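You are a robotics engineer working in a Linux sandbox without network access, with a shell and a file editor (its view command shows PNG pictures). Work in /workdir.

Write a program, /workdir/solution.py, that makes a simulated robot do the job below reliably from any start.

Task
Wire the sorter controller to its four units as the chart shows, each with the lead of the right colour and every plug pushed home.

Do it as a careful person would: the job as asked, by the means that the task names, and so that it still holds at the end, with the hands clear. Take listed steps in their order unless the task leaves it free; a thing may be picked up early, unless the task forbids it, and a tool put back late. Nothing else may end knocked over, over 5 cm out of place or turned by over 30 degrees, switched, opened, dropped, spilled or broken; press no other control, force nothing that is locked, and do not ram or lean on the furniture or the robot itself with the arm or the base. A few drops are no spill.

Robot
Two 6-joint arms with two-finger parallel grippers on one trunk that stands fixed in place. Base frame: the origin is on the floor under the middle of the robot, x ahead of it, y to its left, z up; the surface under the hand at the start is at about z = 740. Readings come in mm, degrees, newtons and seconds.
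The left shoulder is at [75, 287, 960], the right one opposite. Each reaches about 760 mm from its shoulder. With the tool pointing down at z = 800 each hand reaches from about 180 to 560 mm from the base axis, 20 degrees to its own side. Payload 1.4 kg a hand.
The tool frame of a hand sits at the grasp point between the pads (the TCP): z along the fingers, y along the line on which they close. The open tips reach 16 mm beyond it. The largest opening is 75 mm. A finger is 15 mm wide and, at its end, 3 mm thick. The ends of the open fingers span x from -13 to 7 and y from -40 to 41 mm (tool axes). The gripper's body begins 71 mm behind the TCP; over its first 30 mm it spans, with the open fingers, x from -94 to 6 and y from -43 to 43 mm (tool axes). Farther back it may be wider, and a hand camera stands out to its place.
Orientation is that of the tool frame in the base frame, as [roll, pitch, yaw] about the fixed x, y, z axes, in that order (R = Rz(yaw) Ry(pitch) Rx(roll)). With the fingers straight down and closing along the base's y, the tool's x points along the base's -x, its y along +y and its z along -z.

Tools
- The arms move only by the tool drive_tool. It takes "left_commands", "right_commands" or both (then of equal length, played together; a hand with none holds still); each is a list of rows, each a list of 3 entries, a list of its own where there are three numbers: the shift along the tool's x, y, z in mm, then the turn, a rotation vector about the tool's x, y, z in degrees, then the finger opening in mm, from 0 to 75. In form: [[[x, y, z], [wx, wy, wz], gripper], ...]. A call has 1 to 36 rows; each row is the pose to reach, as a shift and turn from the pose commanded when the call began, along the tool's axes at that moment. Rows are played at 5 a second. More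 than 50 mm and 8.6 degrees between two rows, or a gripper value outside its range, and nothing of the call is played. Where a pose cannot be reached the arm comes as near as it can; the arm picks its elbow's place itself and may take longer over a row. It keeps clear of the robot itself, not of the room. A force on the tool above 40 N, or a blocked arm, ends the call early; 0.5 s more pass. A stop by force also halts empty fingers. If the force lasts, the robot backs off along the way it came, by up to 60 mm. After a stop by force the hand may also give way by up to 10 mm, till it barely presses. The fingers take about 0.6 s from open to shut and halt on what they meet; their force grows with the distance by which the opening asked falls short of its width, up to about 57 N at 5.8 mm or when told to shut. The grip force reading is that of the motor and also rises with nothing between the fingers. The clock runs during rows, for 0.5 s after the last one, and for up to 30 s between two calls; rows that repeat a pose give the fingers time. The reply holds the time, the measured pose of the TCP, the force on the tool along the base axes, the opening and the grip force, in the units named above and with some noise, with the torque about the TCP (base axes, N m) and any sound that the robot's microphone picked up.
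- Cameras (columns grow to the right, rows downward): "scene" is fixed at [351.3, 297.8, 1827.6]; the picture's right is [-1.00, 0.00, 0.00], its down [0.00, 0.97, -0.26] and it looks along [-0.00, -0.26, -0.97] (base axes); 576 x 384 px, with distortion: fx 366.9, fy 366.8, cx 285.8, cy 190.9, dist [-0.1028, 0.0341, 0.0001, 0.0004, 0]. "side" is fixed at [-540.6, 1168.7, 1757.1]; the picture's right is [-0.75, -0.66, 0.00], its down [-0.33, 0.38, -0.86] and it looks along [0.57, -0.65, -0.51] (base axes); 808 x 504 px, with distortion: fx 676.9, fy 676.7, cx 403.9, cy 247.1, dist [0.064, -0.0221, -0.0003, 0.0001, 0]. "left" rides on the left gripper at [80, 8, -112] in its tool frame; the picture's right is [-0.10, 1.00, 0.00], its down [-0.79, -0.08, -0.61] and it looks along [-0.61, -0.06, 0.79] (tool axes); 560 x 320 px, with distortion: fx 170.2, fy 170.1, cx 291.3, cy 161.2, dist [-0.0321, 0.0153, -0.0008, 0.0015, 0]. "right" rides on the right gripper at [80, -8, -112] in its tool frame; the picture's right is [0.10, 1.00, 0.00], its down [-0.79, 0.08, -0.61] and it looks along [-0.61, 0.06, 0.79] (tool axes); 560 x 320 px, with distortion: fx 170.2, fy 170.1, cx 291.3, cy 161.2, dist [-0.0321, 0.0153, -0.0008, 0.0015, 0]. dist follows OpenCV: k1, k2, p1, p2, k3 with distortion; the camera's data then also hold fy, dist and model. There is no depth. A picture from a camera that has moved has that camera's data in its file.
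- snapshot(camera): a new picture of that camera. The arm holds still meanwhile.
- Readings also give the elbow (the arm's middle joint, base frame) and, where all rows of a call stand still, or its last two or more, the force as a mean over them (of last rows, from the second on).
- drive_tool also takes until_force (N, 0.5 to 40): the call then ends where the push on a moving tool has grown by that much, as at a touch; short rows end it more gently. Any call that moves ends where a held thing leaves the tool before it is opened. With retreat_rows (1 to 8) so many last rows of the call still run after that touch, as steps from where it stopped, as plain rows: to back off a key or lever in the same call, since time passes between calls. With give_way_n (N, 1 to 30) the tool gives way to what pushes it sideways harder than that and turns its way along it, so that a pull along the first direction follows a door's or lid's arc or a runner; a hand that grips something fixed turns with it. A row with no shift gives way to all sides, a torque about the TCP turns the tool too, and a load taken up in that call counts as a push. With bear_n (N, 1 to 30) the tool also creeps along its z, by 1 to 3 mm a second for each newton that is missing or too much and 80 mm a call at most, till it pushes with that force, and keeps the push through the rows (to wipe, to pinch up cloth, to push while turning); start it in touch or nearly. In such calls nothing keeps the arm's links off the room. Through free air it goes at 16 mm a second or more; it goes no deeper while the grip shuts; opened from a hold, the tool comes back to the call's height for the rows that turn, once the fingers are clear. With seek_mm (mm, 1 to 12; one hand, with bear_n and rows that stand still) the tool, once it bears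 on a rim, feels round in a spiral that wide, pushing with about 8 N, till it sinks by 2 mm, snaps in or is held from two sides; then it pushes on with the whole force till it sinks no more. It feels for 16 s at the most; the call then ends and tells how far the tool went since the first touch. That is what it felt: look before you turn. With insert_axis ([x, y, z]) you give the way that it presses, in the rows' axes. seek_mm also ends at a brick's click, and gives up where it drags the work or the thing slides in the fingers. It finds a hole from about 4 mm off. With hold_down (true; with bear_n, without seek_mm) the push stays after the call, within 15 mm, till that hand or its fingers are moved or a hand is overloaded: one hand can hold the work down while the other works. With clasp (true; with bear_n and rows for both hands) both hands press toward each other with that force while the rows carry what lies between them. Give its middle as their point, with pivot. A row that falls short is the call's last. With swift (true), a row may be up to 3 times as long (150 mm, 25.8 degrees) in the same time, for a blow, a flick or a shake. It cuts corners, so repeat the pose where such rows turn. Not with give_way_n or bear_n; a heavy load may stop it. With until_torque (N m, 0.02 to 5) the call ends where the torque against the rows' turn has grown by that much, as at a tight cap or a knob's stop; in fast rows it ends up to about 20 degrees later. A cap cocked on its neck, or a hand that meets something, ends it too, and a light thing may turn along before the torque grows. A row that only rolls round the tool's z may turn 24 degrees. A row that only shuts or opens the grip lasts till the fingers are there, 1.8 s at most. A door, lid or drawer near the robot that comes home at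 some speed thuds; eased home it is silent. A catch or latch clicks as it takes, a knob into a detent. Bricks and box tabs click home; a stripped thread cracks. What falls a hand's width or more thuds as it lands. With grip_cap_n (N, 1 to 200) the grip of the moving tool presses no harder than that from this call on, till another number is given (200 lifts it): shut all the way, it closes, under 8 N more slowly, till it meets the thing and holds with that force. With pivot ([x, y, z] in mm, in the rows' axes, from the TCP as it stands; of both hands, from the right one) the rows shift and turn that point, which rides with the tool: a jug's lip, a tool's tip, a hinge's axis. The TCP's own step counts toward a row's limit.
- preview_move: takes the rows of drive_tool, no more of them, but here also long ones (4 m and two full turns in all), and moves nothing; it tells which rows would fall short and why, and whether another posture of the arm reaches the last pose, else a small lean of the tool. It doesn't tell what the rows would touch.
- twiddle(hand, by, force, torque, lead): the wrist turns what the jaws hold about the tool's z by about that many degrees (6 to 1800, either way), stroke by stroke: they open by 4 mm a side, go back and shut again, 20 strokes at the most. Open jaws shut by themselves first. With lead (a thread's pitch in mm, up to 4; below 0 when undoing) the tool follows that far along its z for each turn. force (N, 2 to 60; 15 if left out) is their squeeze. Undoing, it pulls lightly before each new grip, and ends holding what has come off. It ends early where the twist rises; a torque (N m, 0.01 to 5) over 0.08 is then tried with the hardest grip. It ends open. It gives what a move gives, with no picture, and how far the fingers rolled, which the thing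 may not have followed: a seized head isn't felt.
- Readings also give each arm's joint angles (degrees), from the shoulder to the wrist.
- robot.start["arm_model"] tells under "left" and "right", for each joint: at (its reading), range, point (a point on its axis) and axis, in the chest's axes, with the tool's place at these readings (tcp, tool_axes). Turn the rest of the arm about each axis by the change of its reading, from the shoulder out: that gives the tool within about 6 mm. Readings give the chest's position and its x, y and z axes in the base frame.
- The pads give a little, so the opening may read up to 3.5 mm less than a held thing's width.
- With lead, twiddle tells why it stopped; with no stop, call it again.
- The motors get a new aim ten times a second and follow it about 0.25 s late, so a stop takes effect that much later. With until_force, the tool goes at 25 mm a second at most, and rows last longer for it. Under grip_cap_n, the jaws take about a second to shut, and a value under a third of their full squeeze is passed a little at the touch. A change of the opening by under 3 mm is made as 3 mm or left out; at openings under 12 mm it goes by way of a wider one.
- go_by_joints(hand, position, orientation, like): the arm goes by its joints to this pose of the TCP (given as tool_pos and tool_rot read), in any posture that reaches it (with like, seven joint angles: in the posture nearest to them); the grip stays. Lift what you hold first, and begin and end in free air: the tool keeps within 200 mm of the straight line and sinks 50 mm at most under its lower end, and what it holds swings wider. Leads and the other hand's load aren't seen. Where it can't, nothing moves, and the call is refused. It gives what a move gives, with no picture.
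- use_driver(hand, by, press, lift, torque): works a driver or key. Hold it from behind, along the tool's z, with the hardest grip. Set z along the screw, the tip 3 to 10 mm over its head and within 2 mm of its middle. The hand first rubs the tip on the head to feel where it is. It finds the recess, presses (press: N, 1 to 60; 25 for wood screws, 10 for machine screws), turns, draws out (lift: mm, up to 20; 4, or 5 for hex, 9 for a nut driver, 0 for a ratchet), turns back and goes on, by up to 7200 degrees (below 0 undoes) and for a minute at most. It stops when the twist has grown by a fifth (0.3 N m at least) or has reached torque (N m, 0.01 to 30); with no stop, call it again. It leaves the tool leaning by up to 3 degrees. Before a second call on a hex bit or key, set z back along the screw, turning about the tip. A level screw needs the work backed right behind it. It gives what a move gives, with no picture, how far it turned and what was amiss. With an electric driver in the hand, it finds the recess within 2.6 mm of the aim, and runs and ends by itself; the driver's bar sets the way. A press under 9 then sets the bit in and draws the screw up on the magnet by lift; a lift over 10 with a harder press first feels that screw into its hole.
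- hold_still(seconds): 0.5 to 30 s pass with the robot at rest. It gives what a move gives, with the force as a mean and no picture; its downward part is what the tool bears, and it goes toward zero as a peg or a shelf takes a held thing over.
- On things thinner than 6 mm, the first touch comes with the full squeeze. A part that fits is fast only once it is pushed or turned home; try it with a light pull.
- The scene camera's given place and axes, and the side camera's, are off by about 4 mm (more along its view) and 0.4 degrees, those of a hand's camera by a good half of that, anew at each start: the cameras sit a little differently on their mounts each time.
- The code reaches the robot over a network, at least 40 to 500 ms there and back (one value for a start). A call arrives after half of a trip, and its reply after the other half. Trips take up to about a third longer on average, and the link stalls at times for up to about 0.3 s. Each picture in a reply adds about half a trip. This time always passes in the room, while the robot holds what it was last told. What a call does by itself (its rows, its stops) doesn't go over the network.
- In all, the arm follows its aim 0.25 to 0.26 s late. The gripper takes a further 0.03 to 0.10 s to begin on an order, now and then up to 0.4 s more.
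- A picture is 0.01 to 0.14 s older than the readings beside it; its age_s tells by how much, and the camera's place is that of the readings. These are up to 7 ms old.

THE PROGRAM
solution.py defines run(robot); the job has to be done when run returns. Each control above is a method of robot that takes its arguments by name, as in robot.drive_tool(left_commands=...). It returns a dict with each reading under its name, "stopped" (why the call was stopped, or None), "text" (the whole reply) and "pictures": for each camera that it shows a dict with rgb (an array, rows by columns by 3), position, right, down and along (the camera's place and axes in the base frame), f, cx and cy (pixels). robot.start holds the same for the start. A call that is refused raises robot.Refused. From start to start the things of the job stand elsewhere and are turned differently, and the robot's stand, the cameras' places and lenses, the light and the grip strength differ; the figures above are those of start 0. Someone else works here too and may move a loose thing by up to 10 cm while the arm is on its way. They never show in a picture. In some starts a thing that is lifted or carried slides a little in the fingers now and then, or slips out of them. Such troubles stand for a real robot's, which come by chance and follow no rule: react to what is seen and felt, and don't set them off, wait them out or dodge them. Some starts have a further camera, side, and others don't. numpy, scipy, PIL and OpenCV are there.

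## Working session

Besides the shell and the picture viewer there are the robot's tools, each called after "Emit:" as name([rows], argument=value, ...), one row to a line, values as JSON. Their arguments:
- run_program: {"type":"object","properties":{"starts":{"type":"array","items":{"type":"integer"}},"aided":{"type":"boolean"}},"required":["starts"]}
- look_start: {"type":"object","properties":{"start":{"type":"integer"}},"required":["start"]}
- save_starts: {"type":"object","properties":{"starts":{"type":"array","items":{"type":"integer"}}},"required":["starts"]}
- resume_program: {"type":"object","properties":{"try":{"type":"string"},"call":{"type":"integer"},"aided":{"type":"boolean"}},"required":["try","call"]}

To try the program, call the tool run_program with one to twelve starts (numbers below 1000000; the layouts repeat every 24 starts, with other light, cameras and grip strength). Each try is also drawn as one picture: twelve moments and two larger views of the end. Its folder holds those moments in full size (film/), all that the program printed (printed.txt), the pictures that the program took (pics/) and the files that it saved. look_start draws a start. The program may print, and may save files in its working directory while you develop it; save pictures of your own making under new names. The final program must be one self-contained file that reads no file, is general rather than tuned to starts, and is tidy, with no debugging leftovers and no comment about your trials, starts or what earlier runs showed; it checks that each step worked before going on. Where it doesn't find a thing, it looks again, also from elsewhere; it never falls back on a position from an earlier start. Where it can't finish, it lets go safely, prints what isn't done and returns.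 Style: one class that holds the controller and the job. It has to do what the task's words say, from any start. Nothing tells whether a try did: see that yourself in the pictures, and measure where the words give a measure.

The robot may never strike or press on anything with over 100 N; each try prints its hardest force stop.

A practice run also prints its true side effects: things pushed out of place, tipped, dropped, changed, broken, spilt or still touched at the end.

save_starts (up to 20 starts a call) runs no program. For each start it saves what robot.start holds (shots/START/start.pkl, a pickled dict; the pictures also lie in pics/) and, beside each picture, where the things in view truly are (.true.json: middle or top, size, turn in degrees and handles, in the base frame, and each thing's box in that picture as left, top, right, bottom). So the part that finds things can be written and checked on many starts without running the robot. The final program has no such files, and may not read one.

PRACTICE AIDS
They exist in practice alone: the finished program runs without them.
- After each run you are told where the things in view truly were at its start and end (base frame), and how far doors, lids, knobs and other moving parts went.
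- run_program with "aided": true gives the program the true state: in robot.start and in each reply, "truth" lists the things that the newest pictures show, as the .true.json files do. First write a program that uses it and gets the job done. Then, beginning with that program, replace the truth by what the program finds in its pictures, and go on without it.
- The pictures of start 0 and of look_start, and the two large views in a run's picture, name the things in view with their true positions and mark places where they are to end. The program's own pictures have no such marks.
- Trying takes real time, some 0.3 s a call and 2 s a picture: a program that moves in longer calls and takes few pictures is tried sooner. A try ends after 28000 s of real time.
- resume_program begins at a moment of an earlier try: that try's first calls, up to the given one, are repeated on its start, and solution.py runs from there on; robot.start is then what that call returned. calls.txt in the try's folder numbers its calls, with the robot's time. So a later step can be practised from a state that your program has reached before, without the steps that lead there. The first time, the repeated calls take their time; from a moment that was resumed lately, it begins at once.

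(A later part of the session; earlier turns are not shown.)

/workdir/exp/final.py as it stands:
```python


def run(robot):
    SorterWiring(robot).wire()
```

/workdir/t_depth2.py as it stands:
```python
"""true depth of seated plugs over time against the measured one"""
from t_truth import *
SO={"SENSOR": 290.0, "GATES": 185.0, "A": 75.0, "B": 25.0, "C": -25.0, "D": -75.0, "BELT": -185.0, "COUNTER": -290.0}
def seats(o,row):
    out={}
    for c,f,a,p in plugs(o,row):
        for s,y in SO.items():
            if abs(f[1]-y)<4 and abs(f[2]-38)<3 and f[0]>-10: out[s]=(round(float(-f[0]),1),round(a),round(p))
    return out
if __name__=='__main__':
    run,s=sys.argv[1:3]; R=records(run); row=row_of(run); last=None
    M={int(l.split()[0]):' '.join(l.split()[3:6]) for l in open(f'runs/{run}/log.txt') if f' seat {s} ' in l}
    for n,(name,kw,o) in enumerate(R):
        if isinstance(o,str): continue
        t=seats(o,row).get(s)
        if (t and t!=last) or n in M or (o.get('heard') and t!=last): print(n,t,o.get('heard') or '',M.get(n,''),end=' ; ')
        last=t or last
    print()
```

```bash
cd /workdir && cat src/70_find* src/30_motion*
```

```text
    # ------------------------------------------------------------------ searching

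    def view_pose(self, x, y):
        """A pose from which the hand's camera has a good view of a place on the bench."""
        return self.hand_pose((np.clip(x - 85, -175, -45), np.clip(y, -430, 430), self.FREE_HEIGHT),
                              0, np.interp(x, (-170, -70), (18, 30)))

    def view_from(self, pose, hand=None):
        """Looks from a pose and notes the plugs that lie in view."""
        hand = hand or self.best_hand(pose)[0]
        self.travel(hand, pose, 75.0)
        view = self.look(hand)
        if view.placed:
            self.note_loose(view)
        log(self.robot.n, "view", hand, f1(self.tip(hand)), "%.2f" % view.match.agree, *["%s%s%.1f(%d,%d,%d,%d)" % (c[0], "*" * (p.view is view), p.score, *p.pose[:2, 3], *self.angles(p.pose)[:2]) for c in self.CHART for p in self.loose[c]])  # dbg
        return view

    def note_loose(self, view):
        """Brings the list of loose plugs up to date; what a far view shows counts for less."""
        for colour, known in self.loose.items():
            wanted, fresh = len(self.empty_sockets(colour)), []
            for plug in self.find_plugs(view, colour) if wanted else ():
                if self.in_plain_view(view, plug.pose):
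                    fresh.append(plug)
                elif all(self.apart(plug, other) > 35 for other in known):
                    plug.score -= 0.2
                    fresh.append(plug)
            for plug in known:
                plug.score -= 0.3 * self.in_plain_view(view, plug.pose)
            plugs = []
            for plug in sorted(fresh + known, key=lambda plug: -plug.score - 0.3 * (plug.view is view)):
                if plug.score > 1.2 and all(self.apart(plug, other) > (24 if plug.view is other.view else 110)
                                            for other in plugs):
                    plugs.append(plug)
            self.loose[colour] = plugs[:wanted]

    def in_plain_view(self, view, pose):
        """Whether a plug in that pose would show whole, near and away from the picture's rim."""
        ends = self.apply(pose, [(5, 0, 5), (-14, 0, 5), (-45, 0, 5)])
        seen = self.apply(np.linalg.inv(view.pose), ends[1])
        return bool(np.linalg.norm(seen) < 350 and self.unit(seen)[2] > 0.68
                    and self.sample(view.free, self.pixels(view, ends)).min() > 0.9)

    def locate(self, socket):
        """The plug for a socket, just seen from near by; it is searched for if it is not where it was."""
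        plug = self.plug_for(socket)
        expected = plug.pose[:2, 3] if plug else (-40, np.clip(1.6 * self.SOCKETS[socket], -400, 400))
        places, visited = sorted(self.SEARCH, key=lambda place: np.hypot(*np.subtract(place, expected)))[:10], []
        while places and len(visited) < 16:
            if plug is not None and not self.among(plug.pose[:2, 3], visited):
                aside = (0, 45, -45)[self.failures[socket] % 3]
                places = [plug.pose[:2, 3] + (0, aside), plug.pose[:2, 3] + (85, 0)] + places
            visited.append(places.pop(0))
            pose, grasp = self.view_pose(*visited[-1]), plug and self.plan_grasp(plug, socket)
            view = self.view_from(pose, grasp.hand if grasp and self.ease(grasp.hand, pose) > 0 else None)
            plug = self.plug_for(socket)
            if plug is not None and plug.view is view and self.among(plug.pose[:2, 3], visited):
                return plug
        return None

    @staticmethod
    def among(place, places):
        return any(np.hypot(*np.subtract(place, other)) < 60 for other in places)

    def follow_plug(self, view, plug):
        """Updates a plug's pose from a close picture; tells whether it still seems to lie there.

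        A picture from close behind tells the heading and the side well, but not the distance.
        """
        seen = [other for other in self.find_plugs(view, plug.colour, plug.pose[:2, 3], 45) if other.score > 1.4]
        fits = [self.refine(view, other.pose) for other in [plug] + seen[:1]]
        pose, agree = max(fits, key=lambda fit: fit[1] + 0.06 * (fit is fits[0]))
        log(self.robot.n, "   follow", "%.2f" % view.match.agree, *[f1(p[:3, 3]) + f1(self.angles(p)) + "%.2f" % a for p, a in fits], *["%.2f" % o.score for o in seen])  # dbg
        if agree < 0.67:
            tilted, better = max((self.refine(view, pose) for pose in self.attitudes(plug)),
                                 key=lambda fit: fit[1] + self.refine(plug.view, fit[0])[1])
            if better > max(0.7, agree + 0.15) and abs(self.angles(np.linalg.inv(plug.pose) @ tilted)[0]) > 12:
                log(self.robot.n, "   tilted", f1(tilted[:3, 3]), f1(self.angles(tilted)), "%.2f" % better)  # dbg
                plug.pose = tilted
                return True
        if agree > 0.68 or (seen and self.apart(seen[0], plug) > 6):
            pose = pose if agree > 0.68 else seen[0].pose
            step = np.linalg.inv(plug.pose) @ pose
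            (along, aside, _), turn = self.apply(step, (-14, 0, 0)) + (14, 0, 0), self.angles(step)[0]
            lies_still = abs(along) < 15 and abs(aside) < 6 and abs(turn) < 12
            plug.pose = plug.pose @ self.pose((-14, aside, 0), turn) @ self.pose((14, 0, 0)) if lies_still else pose
        return bool(seen) or agree > (0.3 if plug.colour == "white" else 0.5)

    def inspect(self, y):
        """Looks down on the sockets round that place and notes how far their plugs stand out."""
        pose = self.hand_pose((-50, y, self.FREE_HEIGHT), 0, 22)
        hand = self.best_hand(pose)[0]
        self.travel(hand, pose, 75.0)
        view = self.look(hand)
        if not view.placed:
            return
        for socket in [socket for socket, place in self.SOCKETS.items() if abs(place - y) < 100]:
            pose, agree, share = self.measure_seat(view, socket)
            if socket in self.seated or agree > 0.45: log(self.robot.n, "   seat", socket, "%.1f %.2f %.2f row %.2f" % (-pose[0, 3], agree, share, view.match.agree))  # dbg
            if share < -0.5 or (share < 0.3 and agree < 0.42):
                self.seated.pop(socket, None)
            elif agree > (0.55 if socket in self.seated else 0.68):
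                self.seated[socket] = -pose[0, 3]
            if self.seated.get(socket, np.inf) > (self.HOME if "pop" in self.heard else 5.5):
                self.latched.discard(socket)
        self.note_loose(view)

    def measure_seat(self, view, socket):
        """The pose of a socket's plug, how well its edges agree, and from -1 to 1 whether its colour shows."""
        prior = np.diag([0.005, 0.015, 0.03, 2, 0.5, 0.3]) ** 2
        fits = [self.fit(view, self.plug_edges, np.linalg.inv(view.pose) @ self.socket_pose(socket, -gap), prior, (2, 1.5))
                for gap in (0, 3, 6, 9)]
        found = max(fits, key=lambda fit: fit.agree + 0.03 * (fit is fits[0]))
        top = self.project(view, self.apply(found.pose, self.grid((-22, -14, -6), (-4, 0, 4), [7])))
        signs = self.evidence(view, self.colour_of(socket), (0, 0))[..., 0]
        return view.pose @ found.pose, found.agree, self.sample(signs, top).mean()

    def trace(self, plug):
        """The course of a plug's lead in the picture that showed it: x, y, heading and how well it shows."""
        view, step = plug.view, 6.0
        signs = np.where((view.unblocked > 0) & (view.boxes == 0), view.colours[plug.colour], 0.25)
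        signs = cv2.GaussianBlur(np.float32(signs), (0, 0), 0.7)
        starts = self.grid(np.arange(-6, 7, 2.0), np.radians(np.arange(-20, 21, 10.0)))
        places = self.apply(plug.pose, [(-40, aside, 0) for aside in starts[:, 0]])[:, :2]
        paths = np.c_[places, np.radians(self.angles(plug.pose)[0]) + starts[:, 1], np.zeros(len(starts))][:, None]
        scores, bends = np.zeros(len(paths)), np.radians([-18, -9, -3, 3, 9, 18])
        for number in range(26):
            paths, scores = np.repeat(paths, len(bends), 0), (scores[:, None] - 2 * bends ** 2).ravel()
            heading = paths[:, -1, 2] + np.resize(bends, len(paths))
            places = paths[:, -1, :2] - step * np.c_[np.cos(heading), np.sin(heading)]
            shown = self.sample(signs, self.pixels(view, np.c_[places, np.full(len(places), max(2.5, 6.0 - number))]))
            paths = np.concatenate([paths, np.c_[places, heading, shown][:, None]], axis=1)
            order = np.argsort(-(scores + shown))
            distinct = np.unique(np.round(paths[order, -1, :3] / (1.5, 1.5, 0.15)), axis=0, return_index=True)[1]
            kept = order[np.sort(distinct)[:80]]
            paths, scores = paths[kept], (scores + shown)[kept]
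        course = paths[0, 1:]
        course[:, 2] = np.degrees(np.convolve(np.pad(course[:, 2], 1, "edge"), np.ones(3) / 3, "valid"))
        return course

    # ------------------------------------------------------------------ motion

    @staticmethod
    def line(start, end, step):
        """Poses in even steps after the start, up to and with the end."""
        shift = end[:3, 3] - start[:3, 3]
        turn = Rotation.from_matrix(start[:3, :3].T @ end[:3, :3]).as_rotvec(degrees=True)
        count = int(max(1, np.ceil(np.linalg.norm(shift) / step),
                        np.ceil(np.linalg.norm(turn) / min(8.0, step / 6 + 1.5))))
        poses = np.tile(start, (count, 1, 1))
        shares = np.arange(1, count + 1)[:, None] / count
        poses[:, :3, :3] = start[:3, :3] @ Rotation.from_rotvec(shares * turn, degrees=True).as_matrix()
        poses[:, :3, 3] += shares * shift
        return list(poses)

    def play(self, hand, poses, **options):
        """Drives through base-frame poses; tells whether nothing stopped the arm."""
        arm = self.arms[hand]
        for first in range(0, len(poses), 36):
            part = poses[first:first + 36]
            steps = [np.linalg.inv(arm.commanded) @ pose for pose in part]
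            rows = [[step[:3, 3].tolist(), Rotation.from_matrix(step[:3, :3]).as_rotvec(degrees=True).tolist(),
                     float(arm.opening)] for step in steps]
            self.reading = self.robot.drive_tool(**{hand + "_commands": rows}, **options)
            self.heard |= {sound for sound in ("snap", "pop") if sound in str(self.reading.get("heard"))}
            arm.commanded, arm.parked = part[-1], False
            if self.reading.get("heard"): log(self.robot.n, "   heard", self.reading["heard"])  # dbg
            if self.reading["stopped"] or "out of reach" in self.reading["text"]:
                log(self.robot.n, "   STOP", self.reading["stopped"] or "out of reach")  # dbg
                arm.commanded, arm.adrift = self.read_pose(hand), True
                return False
        return True

    def resync(self, hand):
        """After a stop the commanded pose is known only roughly; this sets it anew, in free air."""
        arm, pose = self.arms[hand], self.read_pose(hand)
        try:
            self.reading = self.robot.go_by_joints(
                hand=hand, position=list(self.reading[hand + "_tool_pos"]),
                orientation=list(self.reading[hand + "_tool_rot"]), like=list(self.reading[hand + "_joint angles"]))
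        except self.robot.Refused:
            pass
        arm.commanded, arm.adrift = pose, False

    def follow(self, hand, path, forces=None, point=(0, 0, 0), **options):
        """Drives along base-frame poses, pushing at a point of the tool with a force for each.

        The joints are soft and have friction, so each is commanded ahead by what it
        trails and by what it gives under the force.
        """
        arm = self.arms[hand]
        joints = self.solve_joints(hand, self.read_pose(hand), self.read_joints(hand))[0]
        slack = self.solve_joints(hand, arm.commanded, joints)[0] - joints - self.DROOP
        slack = np.clip(slack, -1.3 * self.FRICTION, 1.3 * self.FRICTION)
        commands = [arm.commanded]
        for pose, force in zip(path, np.zeros((len(path), 3)) if forces is None else forces):
            before, joints = joints, self.solve_joints(hand, pose, joints)[0]
            way = np.sign(joints - before)
            wanted = way * np.maximum(way * slack, 0.8 * self.FRICTION)
            slack += (wanted - slack) * np.clip(np.abs(joints - before) / 0.1, 0, 1)
            tool, axes, points = self.chain(hand, joints)
            give = np.degrees(np.cross(axes, self.apply(tool, point) - points) @ force / 1000 / self.STIFFNESS)
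            give /= max(1.0, np.linalg.norm(give @ axes) / self.MOST_GIVE)
            command = self.chain(hand, joints + slack + self.DROOP + give)[0] @ np.linalg.inv(tool) @ pose
            commands += self.line(commands[-1], command, 48.0)
        return self.play(hand, commands[1:], **options)

    def move(self, hand, *targets, step=25.0, **options):
        """Takes the tool through world poses along straight lines."""
        path = [self.read_pose(hand)]
        for target in targets:
            path += self.line(path[-1], self.as_read(hand, target), step)
        return self.follow(hand, path[1:] + path[-1:], **options)

    def press(self, hand, poses, pushes, point):
        """Goes through world poses near by, pushing toward the boxes with so many newtons in each."""
        to_base = np.linalg.inv(self.correction(hand, self.read_joints(hand)))
        return self.follow(hand, to_base @ np.array(poses), np.outer(pushes, to_base[:3, 0]), point)

    def set_fingers(self, hand, opening, **options):
        self.arms[hand].opening = opening
        if not self.play(hand, [self.arms[hand].commanded] * 3, **options):
            self.play(hand, [self.arms[hand].commanded] * 3, **options)

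    def tip(self, hand):
        return self.apply(self.tool(hand), self.FINGERTIP)

    def way_up(self, hand):
        """The poses, if any, that take a low hand back from the boxes and up to where it is free."""
        x, _, z = self.tip(hand)
        if z > self.FREE_HEIGHT - 15:
            return []
        poses = [self.pose((np.clip(-50 - x, -20, 0) - back, 0, self.FREE_HEIGHT - z)) @ self.tool(hand)
                 for back in range(0, 81, 20)]
        return [max(poses, key=lambda pose: min(self.ease(hand, pose), -6))]

    def park(self, hand):
        """Takes a hand to its own side, high and clear of the work."""
        arm, place = self.arms[hand], (340, 470 if hand == "left" else -470, self.BENCH_Z + 210)
        for _ in range(3):
            if not arm.parked:
                arm.parked = self.rise_and_move(hand, np.linalg.inv(self.row) @ self.hand_pose(place, 0, 20))

    def rise_and_move(self, hand, target):
        """Takes the empty hand up and then to a pose in free air; tells whether it got there."""
        if self.arms[hand].adrift:
            if self.way_up(hand):
                self.move(hand, *self.way_up(hand))
            self.resync(hand)
        return self.move(hand, *self.way_up(hand), target, step=40)

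    def travel(self, hand, target, opening):
        """Takes the empty hand to a pose in free air, with the other one out of the way."""
        self.park(self.HANDS[1 - self.HANDS.index(hand)])
        if self.way_up(hand):
            self.move(hand, *self.way_up(hand))
        self.arms[hand].opening = opening
        return self.rise_and_move(hand, target)
```

```bash
cd /workdir && cat src/40_view*; cat sm.py t_seat2.py mk.py
```

```text
    # ------------------------------------------------------------------ pictures

    def take(self, camera):
        """A new picture; its pose is the camera's in the base frame as given."""
        picture = self.robot.snapshot(camera=camera)["pictures"][camera]
        pose = np.eye(4)
        axes = np.array([picture["right"], picture["down"], picture["along"]], float).T
        pose[:3, :3], pose[:3, 3] = Rotation.from_matrix(axes).as_matrix(), picture["position"]
        rgb = np.asarray(picture["rgb"], np.float32) / 255
        return SimpleNamespace(
            pose=pose, rgb=rgb, tone=cv2.GaussianBlur(np.sqrt(rgb), (0, 0), 0.5),
            focus=np.array([picture["f"], picture.get("fy", picture["f"])]),
            centre=np.array([picture["cx"], picture["cy"]]),
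            dist=np.array(picture.get("dist", np.zeros(5)), float),
            free=np.ones(rgb.shape[:2], np.float32), colours={})

    @staticmethod
    def project(view, points):
        """Pixels of points in the camera's frame; those far out of view go to -1000."""
        depth = np.maximum(points[..., 2], 1e-3)
        x, y = points[..., 0] / depth, points[..., 1] / depth
        k1, k2, p1, p2, k3 = view.dist
        r = np.minimum(x * x + y * y, 1e3)
        scale = 1 + r * (k1 + r * (k2 + r * k3))
        bent = np.stack([x * scale + 2 * p1 * x * y + p2 * (r + 2 * x * x),
                         y * scale + p1 * (r + 2 * y * y) + 2 * p2 * x * y], -1)
        seen = (points[..., 2] > 5) & (r < 2.5 * np.sum((view.centre / view.focus) ** 2))
        return np.where(seen[..., None], bent * view.focus + view.centre, -1000.0)

    def pixels(self, view, points):
        return self.project(view, self.apply(np.linalg.inv(view.pose), points))

    def on_plane(self, view, pixels, height):
        """Where the rays through pixels meet a level plane, and how far away that is."""
        matrix = np.array([[view.focus[0], 0, view.centre[0]], [0, view.focus[1], view.centre[1]], [0, 0, 1]])
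        flat = cv2.undistortPoints(np.float32(pixels).reshape(-1, 1, 2), matrix, view.dist).reshape(-1, 2)
        rays = np.c_[flat, np.ones(len(flat))] @ view.pose[:3, :3].T
        depth = (height - view.pose[2, 3]) / np.minimum(rays[:, 2], -0.02)
        return view.pose[:3, 3] + rays * depth[:, None], depth

    @staticmethod
    def sample(image, pixels, method=cv2.INTER_LINEAR):
        """The image's values at a list or a table of pixels; zero outside."""
        table = np.float32(pixels if pixels.ndim == 3 else pixels[:, None])
        if not table.size:
            return np.zeros(pixels.shape[:-1] + image.shape[2:], np.float32)
        values = cv2.remap(image, table[..., 0], table[..., 1], method)
        return values if pixels.ndim == 3 else values[:, 0]

    @staticmethod
    def paint(image, pixels, value):
        """Fills the convex hull of the pixels."""
        pixels = pixels[pixels[:, 0] > -999]
        if len(pixels) > 2:
            cv2.fillConvexPoly(image, cv2.convexHull(np.int32(np.round(pixels * 8))), value, cv2.LINE_8, 3)

    def paint_solid(self, view, image, solid, value):
        self.paint(image, self.pixels(view, self.grid(*np.linspace(*solid, 5).T)), value)

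    def sort_colours(self, view, bench):
        """Maps of how well each pixel fits each colour, given the bench's pixels."""
        plain = np.median(view.rgb[bench], axis=0)
        balanced = cv2.GaussianBlur(view.rgb / plain, (0, 0), 0.6).astype(np.float32)
        hue, saturation, value = cv2.split(cv2.cvtColor(balanced, cv2.COLOR_RGB2HSV))
        vivid = np.clip((saturation - 0.25) / 0.2, 0, 1) * np.clip((value - 0.08) / 0.1, 0, 1)
        for name, (middle, width) in self.HUES.items():
            view.colours[name] = vivid * np.clip((width - np.abs((hue - middle + 180) % 360 - 180)) / 4, 0, 1)
        view.brightness, view.pale = balanced.mean(2), np.clip((0.25 - saturation) / 0.1, 0, 1)
        view.colours["black"] = (1 - vivid) * np.clip((0.55 - value) / 0.2, 0, 1)
        view.colours["grey"] = (1 - vivid) * np.clip((0.95 - value) / 0.15, 0, 1)

    # ------------------------------------------------------------------ fitting outlines

    def solid_edges(self, solid, radius, eye, spacing):
        """Points, directions and weights along the visible edges of a rounded box."""
        low, high = solid[0] + radius, solid[1] - radius
        found = []
        for axis, one, other in ((0, 1, 2), (1, 0, 2), (2, 0, 1)):
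            count = max(3, int((high[axis] - low[axis]) / spacing))
            share, side_a, side_b = self.grid((np.arange(count) + 1) / (count + 1), (-1, 1), (-1, 1)).T
            along, face_a, face_b = np.eye(3)[axis], np.outer(side_a, np.eye(3)[one]), np.outer(side_b, np.eye(3)[other])
            points = (low + high) / 2 + (high - low) / 2 * (face_a + face_b + np.outer(2 * share - 1, along))
            sight = self.unit(eye - points)
            facing = np.sort([np.sum(sight * face_a, 1), np.sum(sight * face_b, 1)], axis=0)
            rim = self.unit(np.cross(sight, along))
            rim *= np.sign(np.sum(rim * (face_a + face_b), 1))[:, None]
            outline = facing[0] < 0.04
            points += radius * np.where(outline[:, None], rim, self.unit(face_a + face_b))
            shown = (facing[1] > 0.1) & (outline | (facing[0] > 0.15))
            found.append(np.c_[points, np.tile(along, (len(points), 1)), np.where(outline, 1.0, 0.4)][shown])
        return np.vstack(found)

    def row_edges(self, eye, reach):
        solids = self.row_solids()
        edges = np.vstack([self.solid_edges(solid, 3.2, eye, 6.0) for solid in solids])
        if reach < 2.6:
            turn = np.arange(8) * np.pi / 4
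            ring = np.c_[0 * turn, 2.7 * np.cos(turn), 2.7 * np.sin(turn), 0 * turn, -np.sin(turn), np.cos(turn)]
            slot = [(0, y, z, 0, 1, 0) for y in (-3.7, 0, 3.7) for z in (-4, 4)]
            slot += [(0, y, z, 0, 0, 1) for y in (-6.1, 6.1) for z in (-2, 0, 2)]
            for colour, names in self.CHART.items():
                shape = ring if colour in self.ROUND else np.array(slot)
                for name in names:
                    placed = shape + (0, self.SOCKETS[name], self.SOCKET_Z, 0, 0, 0)
                    edges = np.vstack([edges, np.c_[placed, np.ones(len(shape))]])
        return edges[~self.behind(solids, eye, edges[:, :3])]

    def plug_edges(self, eye, reach):
        low, high = self.body_solid()
        return self.solid_edges((low + 0.2, high - 0.2), 1.2, eye, 1.5)

    def find_edges(self, view, pixels, normals, reach):
        """Offset and strength of the best edge along each pixel's normal."""
        offsets = np.arange(-reach - 1, reach + 1.01, 0.25)
        line = pixels[:, None] + offsets[:, None] * normals[:, None]
        aside = normals[:, None, ::-1] * (-1, 1)
        profile = sum(self.sample(view.tone, line + k * aside, cv2.INTER_CUBIC) for k in (-1, 0, 1)) / 3
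        slope, offsets = np.linalg.norm(profile[:, 4:] - profile[:, :-4], axis=2), offsets[3:-3]
        before, middle, after = slope[:, :-2], slope[:, 1:-1], slope[:, 2:]
        merit = np.where((middle >= after) & (middle > before), middle * np.exp(-0.7 * (offsets / reach) ** 2), 0)
        best = np.arange(len(merit)), merit.argmax(1)
        bend = np.minimum(before[best] - 2 * middle[best] + after[best], -1e-9)
        fine = np.clip(0.125 * (before[best] - after[best]) / bend, -0.25, 0.25)
        return offsets[best[1]] + fine, np.where(merit[best] > 0, middle[best], 0)

    def fit(self, view, edges_of, placed, prior, reaches, free=None):
        """Refines a thing's pose in the camera's frame until its edges match the picture.

        The prior is the covariance of a twist in the thing's own frame. The result holds
        that twist, the new pose, the information gained and the share of edges that agree.
        """
        free = view.free if free is None else free
        twist, gained, agree, count = np.zeros(6), np.zeros((6, 6)), 0.0, 0
        stiffness = np.linalg.inv(prior)
        for reach in reaches:
            pose = placed @ self.screw(twist)
            edges = edges_of(np.linalg.inv(pose)[:3, 3], reach)
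            pixels = self.project(view, self.apply(pose, edges[:, :3]))
            shown = self.sample(free, pixels) > 0.99
            edges, pixels, count = edges[shown], pixels[shown], int(shown.sum())
            if count < 6:
                break
            points = edges[:, :3]
            along = self.unit(self.project(view, self.apply(pose, points + 0.1 * edges[:, 3:6])) - pixels)
            normals = along[:, ::-1] * (-1, 1)
            offsets, strength = self.find_edges(view, pixels, normals, reach)
            weights = edges[:, 6] * np.clip((strength - 0.015) / 0.06, 0, 1)
            motions = [1e-4 * np.cross(axis, points) for axis in np.eye(3)] + list(1e-4 * np.eye(3))
            slope = np.stack([np.sum((self.project(view, self.apply(pose, points + motion)) - pixels) * normals, 1)
                              for motion in motions], 1) / 1e-4
            step = np.zeros(6)
            for _ in range(8):
                trust = weights / (1 + ((slope @ step - offsets) / (reach / 4)) ** 2) / (reach / 2) ** 2
                gained = slope.T @ (slope * trust[:, None])
                step = np.linalg.solve(gained + stiffness, slope.T @ (trust * offsets) - stiffness @ twist)
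            twist = twist + step
            close = (np.abs(slope @ step - offsets) < 0.7) & (strength > 0.025)
            agree = np.sum(close * edges[:, 6]) / np.sum(edges[:, 6])
        return SimpleNamespace(twist=twist, pose=placed @ self.screw(twist), gained=gained, agree=agree, count=count)

    # ------------------------------------------------------------------ finding the row

    def row_scores(self, view, candidates):
        """How well the boxes' colours are met for each camera pose among the candidates."""
        eye, solids = np.mean([pose[:3, 3] for pose in candidates], axis=0), self.row_solids()
        inverse = np.linalg.inv(np.array(candidates))
        scores = np.zeros(len(candidates))
        for (low, high), box in zip(solids, self.BOXES):
            share = self.grid(*[np.linspace(0, 1, 4)] * 3)
            points = low + (high - low) * share[np.any((share == 0) | (share == 1), axis=1)]
            points = points[~self.behind(solids, eye, points)]
            pixels = self.project(view, points @ inverse[:, :3, :3].transpose(0, 2, 1) + inverse[:, None, :3, 3])
            match = np.where(view.free > 0, view.colours[box[4]], 0.4).astype(np.float32)
            weight = 1.0 if box[4] in self.HUES else 0.4
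            if len(points):
                scores += weight * self.sample(cv2.GaussianBlur(match, (0, 0), 1.0), pixels).mean(1)
        return scores

    def find_row(self, camera):
        """Places the row of boxes in the base frame from a fixed camera's picture."""
        view = self.take(camera)
        bench = np.zeros(view.free.shape, np.uint8)
        self.paint_solid(view, bench, (np.array([380, -450, self.BENCH_Z]), np.array([650, 450, self.BENCH_Z])), 1)
        self.sort_colours(view, bench > 0)
        best = np.array([500.0, 0, 0])
        for span, step in (((160, 240, 12), (10, 10, 4)), ((12, 12, 3), (3, 3, 1))):
            options = best + self.grid(*[np.arange(-a, a + 0.1, b) for a, b in zip(span, step)])
            scores = self.row_scores(view, [np.linalg.inv(self.pose((x, y, self.BENCH_Z), yaw)) @ view.pose
                                            for x, y, yaw in options])
            best = options[scores.argmax()]
        row = self.pose((best[0], best[1], self.BENCH_Z), best[2])
        prior = np.diag([1e-4, 1e-4, 0.02, 6, 6, 0.01]) ** 2
        found = self.fit(view, self.row_edges, np.linalg.inv(view.pose) @ row, prior, (3, 3, 3))
        return view.pose @ found.pose, scores.max()

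    def hand_view(self, hand):
        """A hand camera's picture with its place on the tool and the gripper masked out."""
        view = self.take(hand)
        view.on_tool = np.linalg.inv(self.read_pose(hand)) @ view.pose
        view.pose = self.tool(hand) @ view.on_tool
        to_camera = np.linalg.inv(view.on_tool)
        half = self.reading[hand + "_width"] / 2
        parts = [(self.FINGER + (0, half, 0)) * (1, side, 1) for side in (1, -1)]
        parts.append(self.grid((-90, 10), (-50, 50), (-130, -100, -58)))
        for part in parts:
            self.paint(view.free, self.project(view, self.apply(to_camera, part)), 0.0)
        view.unblocked = view.free.copy()
        view.free = cv2.erode(view.free, np.ones((7, 7)), borderValue=0.0)
        return view

    def bench_mask(self, view):
        bench = np.zeros(view.free.shape, np.uint8)
        for y in range(-600, 600, 50):
            self.paint_solid(view, bench, (np.array([-200, y, 0]), np.array([90, y + 50, 0])), 1)
        for solid in self.row_solids():
            self.paint_solid(view, bench, solid, 0)
        return (bench > 0) & (view.free > 0)

    def look(self, hand):
        """A hand picture, matched to the row; the match also corrects the arm's readings."""
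        arm, view = self.arms[hand], self.hand_view(hand)
        self.sort_colours(view, self.bench_mask(view))
        tcp = self.tool(hand)[:3, 3]
        kept = np.exp(-np.linalg.norm(tcp - arm.last_seen) / 100 - 0.05)
        fading = np.r_[np.ones(11), np.full(6, kept)]
        fresh = np.r_[np.zeros(11), np.radians([0.35] * 3), [1.0] * 3] ** 2 * (1 - kept ** 2)
        arm.error, arm.last_seen = arm.error * fading, tcp
        arm.doubt = arm.doubt * np.outer(fading, fading) + np.diag(fresh)
        terms = self.error_terms(hand, self.read_joints(hand))
        prior = terms @ arm.doubt @ terms.T
        guess = self.tool(hand) @ view.on_tool
        found = self.fit(view, self.row_edges, np.linalg.inv(guess), prior, (6, 4, 3, 2, 1.5))
        if found.agree < 0.76 and found.count > 60:
            found = self.search_row(view, guess, tcp, prior, found)
        view.placed = found.agree > 0.66 and found.count > 40
        if view.placed:
            gain = arm.doubt @ terms.T @ np.linalg.inv(prior)
            left = np.linalg.inv(np.linalg.inv(prior) + found.gained)
            arm.doubt = arm.doubt - gain @ (prior - left) @ gain.T
            for _ in range(3):
                gap = np.linalg.inv(self.tool(hand) @ view.on_tool @ found.pose)
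                arm.error = arm.error + gain @ np.r_[Rotation.from_matrix(gap[:3, :3]).as_rotvec(), gap[:3, 3]]
        view.pose, view.match = self.tool(hand) @ view.on_tool, found
        self.mark_white(view)
        self.mark_crossings(view)
        self.robot.note("look", (view.pose, self.tool(hand), found.agree, view.placed, list(self.seated)))  # dbg
        return view

    def search_row(self, view, guess, tcp, prior, best):
        """Looks for a better match of the row by trying turns of the hand about its wrist."""
        wrist = (guess[:3, 3] + tcp) / 2 + (0, 0, 60)
        turns = self.grid(*[np.arange(-8, 8.1, 1.0)] * 3)
        turns = Rotation.from_rotvec(turns, degrees=True).as_matrix()
        candidates = np.tile(guess, (len(turns), 1, 1))
        candidates[:, :3] = turns @ (self.pose(-wrist) @ guess)[:3]
        candidates[:, :3, 3] += wrist
        swing = np.c_[np.eye(3), np.cross(wrist, np.eye(3))].T
        loose = prior + swing @ swing.T * 0.03 ** 2 + np.diag([0, 0, 0, 5, 5, 5]) ** 2
        for index in np.argsort(-self.row_scores(view, candidates))[:24:2]:
            found = self.fit(view, self.row_edges, np.linalg.inv(candidates[index]), loose, (8, 6, 4, 3, 2, 1.5))
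            if found.agree > best.agree + 0.04:
                best = found
            if best.agree > 0.86:
                break
        return best

"""short account of runs"""
import sys,re,glob,numpy as np
for pat in sys.argv[1:]:
  for f in sorted(glob.glob(f'runs/{pat}/log.txt')):
    out=[]
    for l in open(f):
        w=l.split()
        if '==' in l: out.append(f"\n {w[0]} {' '.join(w[2:-1]).replace('connect ','')}:")
        elif w[0]=='END' or 'Traceback' in l or 'Error' in l: out.append('\n'+l.strip())
        elif len(w)<2: pass
        elif w[1]=='pick':
            d=eval(l[l.index('{'):l.index('}')+1]); out.append(d['hand'][0]+(str([d[k] for k in('tilt','slant','opening','aside','roll')]).replace(' ','') if (d['tilt'],d['slant'],d['opening'],d['roll'])!=(38,1,34,0) else '')+('X' if d.get('crossed',float(w[-1])>.05) else '')+('' if not d.get('creep') else 'c' if d['creep']>0 else 'b'))
        elif w[1]=='shut': out.append('w'+w[2])
        elif w[1]=='grip':
            p=float(re.findall(r'\[([^\]]*)\]',l)[1].split()[1])
            if abs(p)>4: out.append('pitch%d'%p)
        elif w[1]=='sweep': out.append('SWEEP'+('' if float(w[2])>1.5 else '-'))
        elif w[1]=='feel': out.append('f')
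        elif w[1]=='push': out.append('p'+w[2]+('r' if w[3] not in('0','0.0') and w[3][0]!='[' else '')+('!' if 'snap' in l else ''))
        elif w[1]=='STOP': out.append('STOP('+' '.join(w[2:])[:28]+')')
        elif w[1]=='heard' and 'snap' not in l: out.append('HEARD('+' '.join(w[2:])[:24]+')')
        elif w[1] in('haul','no'): out.append(' '.join(w[1:4]))
        elif w[1]=='pinch': out.append('pinch'+w[2])
        elif w[1]=='put': out.append('put'+','.join(w[3:5]).replace('.0',''))
        elif w[1]=='seat' and (float(w[3])>1.2 or float(w[4])<.5 or float(w[5])<-.1): out.append('seat'+','.join(w[2:6]))
    t=' '.join(out); t=re.sub(r'\n (\d+) (\w+): (\w)(\S*) w1[345]\.\d( f)+( p2\d)* p(\d+)! (?=\n)',r'\1\2\4 ok, ',t)
    print(f.split('/')[1],t)
from t_depth2 import *
out=[]
for f in sorted(sum([glob.glob(f'runs/{p}/log.txt') for p in sys.argv[1:]],[])):
    run=f.split('/')[1]; R=records(run); row=row_of(run); T=[]; cur={}
    for name,kw,o in R:
        if not isinstance(o,str): cur={**cur,**seats(o,row)}
        T.append(cur)
    for l in open(f):
        w=l.split()
        if len(w)>5 and w[1]=='seat' and w[2] in T[int(w[0])] and float(w[5])>-.5: out.append((run,int(w[0]),w[2],float(w[3]),float(w[4]),*T[int(w[0])][w[2]]))
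pickle.dump(out,open('v/seat.pkl','wb'))
for s in SO:
    print(s,end=': ')
    for t in sorted({round(o[5]*2)/2 for o in out if o[2]==s and o[5]<3.2}):
        m=[o[3] for o in out if o[2]==s and round(o[5]*2)/2==t]; print(t,len(m),np.percentile(m,[5,50,95]).round(1),end='  ')
    print()
"""build solution.py: no argument = final (debug lines stripped), else with the recorder and exp/ARG.py"""
import sys, dev
s=dev.source()
if len(sys.argv)>1:
    s+=open('exp/rec.py').read()+open(f'exp/{sys.argv[1]}.py').read()
else:
    s=''.join(l for l in s.splitlines(True) if not l.rstrip().endswith('# dbg'))+open('exp/final.py').read()
compile(s,'solution.py','exec'); open('solution.py','w').write(s); print(len(s.splitlines()),'lines')
```

```bash
cd /workdir && ls runs | tail -15 && tail -40 runs/048_start82/log.txt | cut -c1-200; cat show2.py show.py; cat exp/rec.py exp/final.py exp/job.py
```

```text
045_start30
046_start30
047_start55
048_start69
048_start70
048_start71
048_start72
048_start73
048_start74
048_start75
048_start76
048_start77
048_start78
048_start79
048_start82
313 view left [-139.9 222.0 109.9] 0.81 r*2.0(-54,221,-6,0) r1.7(-74,-61,-2,0)
313 == connect GATES 595.1
313 pick {'hand': 'left', 'tilt': 38, 'slant': 1, 'opening': 34, 'aside': 0, 'lift': 0, 'roll': 0, 'crossed': np.False_} 0.04
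316    follow 0.74 [-53.9 222.2 6.8][-6.5 0.1 0.2]0.94 [-53.2 222.1 6.5][-6.4 0.3 -0.2]0.97 2.12
318    follow 0.64 [-52.9 222.2 6.7][-6.4 -0.2 0.3]0.91 [-52.8 222.2 6.6][-6.5 -0.1 0.3]0.91 1.95
320    miss [-0.2 1.2 1.1] [-0.9, 0.4, 1.2]
321    shut 14.7 57.6
322    grip [0.3 -0.4 -0.4] [0.1 -1.2 0.0] 0.57 tip [-23.2 0.5 -6.0] row 0.68
322    suits [10.8 31.8 92.1]
324    grip [0.0 -0.0 0.4] [-0.1 -0.4 -0.0] 0.71 tip [-23.2 1.5 -6.5] row 0.66
324    suits [10.9 31.3 92.6]
325    trim [-1.5 -0.6 -1.4]
328    feel 0 [1.6 1.3 1.5] [3.6 0.6 1.0]
329    heard snap
329    push 22 0 [11.3 -0.3 0.9] {'snap'}
334    seat SENSOR -0.1 0.89 1.00 row 0.73
334    seat GATES 0.0 0.85 1.00 row 0.73
337 view right [-162.4 -63.8 112.1] 0.76 r*1.4(-73,-66,20,0)
337 == connect D 637.6
337 pick {'hand': 'right', 'tilt': 38, 'slant': 1, 'opening': 34, 'aside': 0, 'lift': 0, 'roll': 0, 'crossed': np.True_} 0.23
340    follow 0.67 [-74.0 -66.2 6.5][24.5 0.2 -0.4]0.77 [-73.3 -65.5 6.2][25.2 0.6 0.8]0.79 1.77
342    follow 0.65 [-73.5 -66.1 6.5][24.7 0.4 -0.5]0.73 [-72.4 -65.6 6.1][24.3 0.7 -0.2]0.75 1.73
344    miss [-0.7 0.8 0.5] [-1.4, -0.8, 0.8]
345    shut 14.7 56.7
346    grip [0.6 0.0 0.2] [0.0 -1.1 -0.0] 0.68 tip [-22.7 -1.0 -6.8] row 0.69
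346    suits [10.1 31.0 78.7]
348    grip [0.2 -0.0 0.3] [-0.1 -1.4 0.0] 0.81 tip [-22.7 -0.5 -7.7] row 0.62
348    suits [11.3 30.1 80.2]
349    trim [-0.6 -2.1 -1.4]
352    feel 0 [-1.8 -0.6 -1.2] [0.4 1.7 0.3]
353    heard snap
353    push 22 0 [9.9 -0.7 0.0] {'snap'}
358    seat C -0.3 0.86 1.00 row 0.69
358    seat D 0.4 0.72 0.20 row 0.69
358    seat BELT -0.6 0.65 1.00 row 0.69
360    seat BELT -0.2 0.69 1.00 row 0.71
360    seat COUNTER -0.2 0.76 0.00 row 0.71
365    seat SENSOR -0.1 0.91 1.00 row 0.72
365    seat GATES 0.3 0.88 1.00 row 0.72
END 690.7 [] Counter({'D': 3, 'BELT': 1}) Counter({'GATES': 1, 'A': 0, 'B': 0, 'D': 0, 'C': 0, 'COUNTER': 0, 'BELT': 0, 'SENSOR': 0})
"""show2.py RUN:n,n,n ... : crops of the hand pictures of several runs"""
from show import *
ims=[]
for a in sys.argv[1:]:
    run,ns=a.split(':'); R=records(run)
    for n in ns.split(','):
        k=next(k for k in range(int(n),0,-1) if R[k][0]=='snapshot'); ims.append(crop(R[k][2],k,2.2,(100,240,190,370)))
cv2.imwrite('/workdir/v/a.png',mont(ims,4))
"""show.py RUN n1 n2 ... : crops of the hand pictures of a recorded run"""
from dev import *
from montage import mont
import sys
def crop(o,n,K=3,box=(75,215,200,380)):
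    c,p=list(o['pictures'].items())[0]; im=p['rgb'][...,::-1]
    if c in('left','right'): im=im[::-1,::-1]
    if box: im=im[box[0]:box[1],box[2]:box[3]]
    im=cv2.resize(np.uint8(255*(im/255.)**.8),None,fx=K,fy=K,interpolation=cv2.INTER_CUBIC); cv2.putText(im,f'{n}{c[0]}',(3,16),0,.6,(255,0,255),2); return im
if __name__=='__main__':
    R=records(sys.argv[1]); full='f' in sys.argv; ns=[int(a) for a in sys.argv[2:] if a!='f']
    near=lambda n:next(k for k in range(n,0,-1) if R[k][0]=='snapshot')
    ims=[crop(R[near(n)][2],near(n),1,None) if full else crop(R[near(n)][2],near(n),2.5,(100,240,190,370)) for n in ns]
    cv2.imwrite('/workdir/v/a.png',mont(ims,min(len(ims),3 if full else 4)))


# ---------------------------------------------------------------- development recorder
import pickle as _pickle, time as _time, traceback as _tb
np.set_printoptions(precision=1, suppress=True, linewidth=220)
_LOG = []
def log(*a):
    if not _LOG: _LOG.append(open("log.txt", "w"))
    print(*a, file=_LOG[0], flush=True)
class Recorder:
    def __init__(s, robot):
        s.r = robot; s.start = robot.start; s.Refused = robot.Refused; s.n = 0; s.g = open("notes.pkl", "wb")
        s.f = open("rec.pkl", "wb"); _pickle.dump(("start", {}, s.start), s.f)
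    def note(s, tag, value):
        _pickle.dump((s.n, tag, value), s.g); s.g.flush()
    def __getattr__(s, name):
        def call(**kw):
            try:
                o = getattr(s.r, name)(**kw)
            except s.Refused as e:
                _pickle.dump((name, kw, "REFUSED " + str(e)), s.f); log("REFUSED", name, e); raise
            s.n += 1
            _pickle.dump((name, kw, dict(o)), s.f); s.f.flush()
            return o
        return call
def f1(a): return '[' + ' '.join('%.1f' % x for x in a) + ']'


def run(robot):
    SorterWiring(robot).wire()
def run(robot):
    J = SorterWiring(Recorder(robot))
    try:
        J.wire()
    except Exception:
        log(_tb.format_exc()); raise
```

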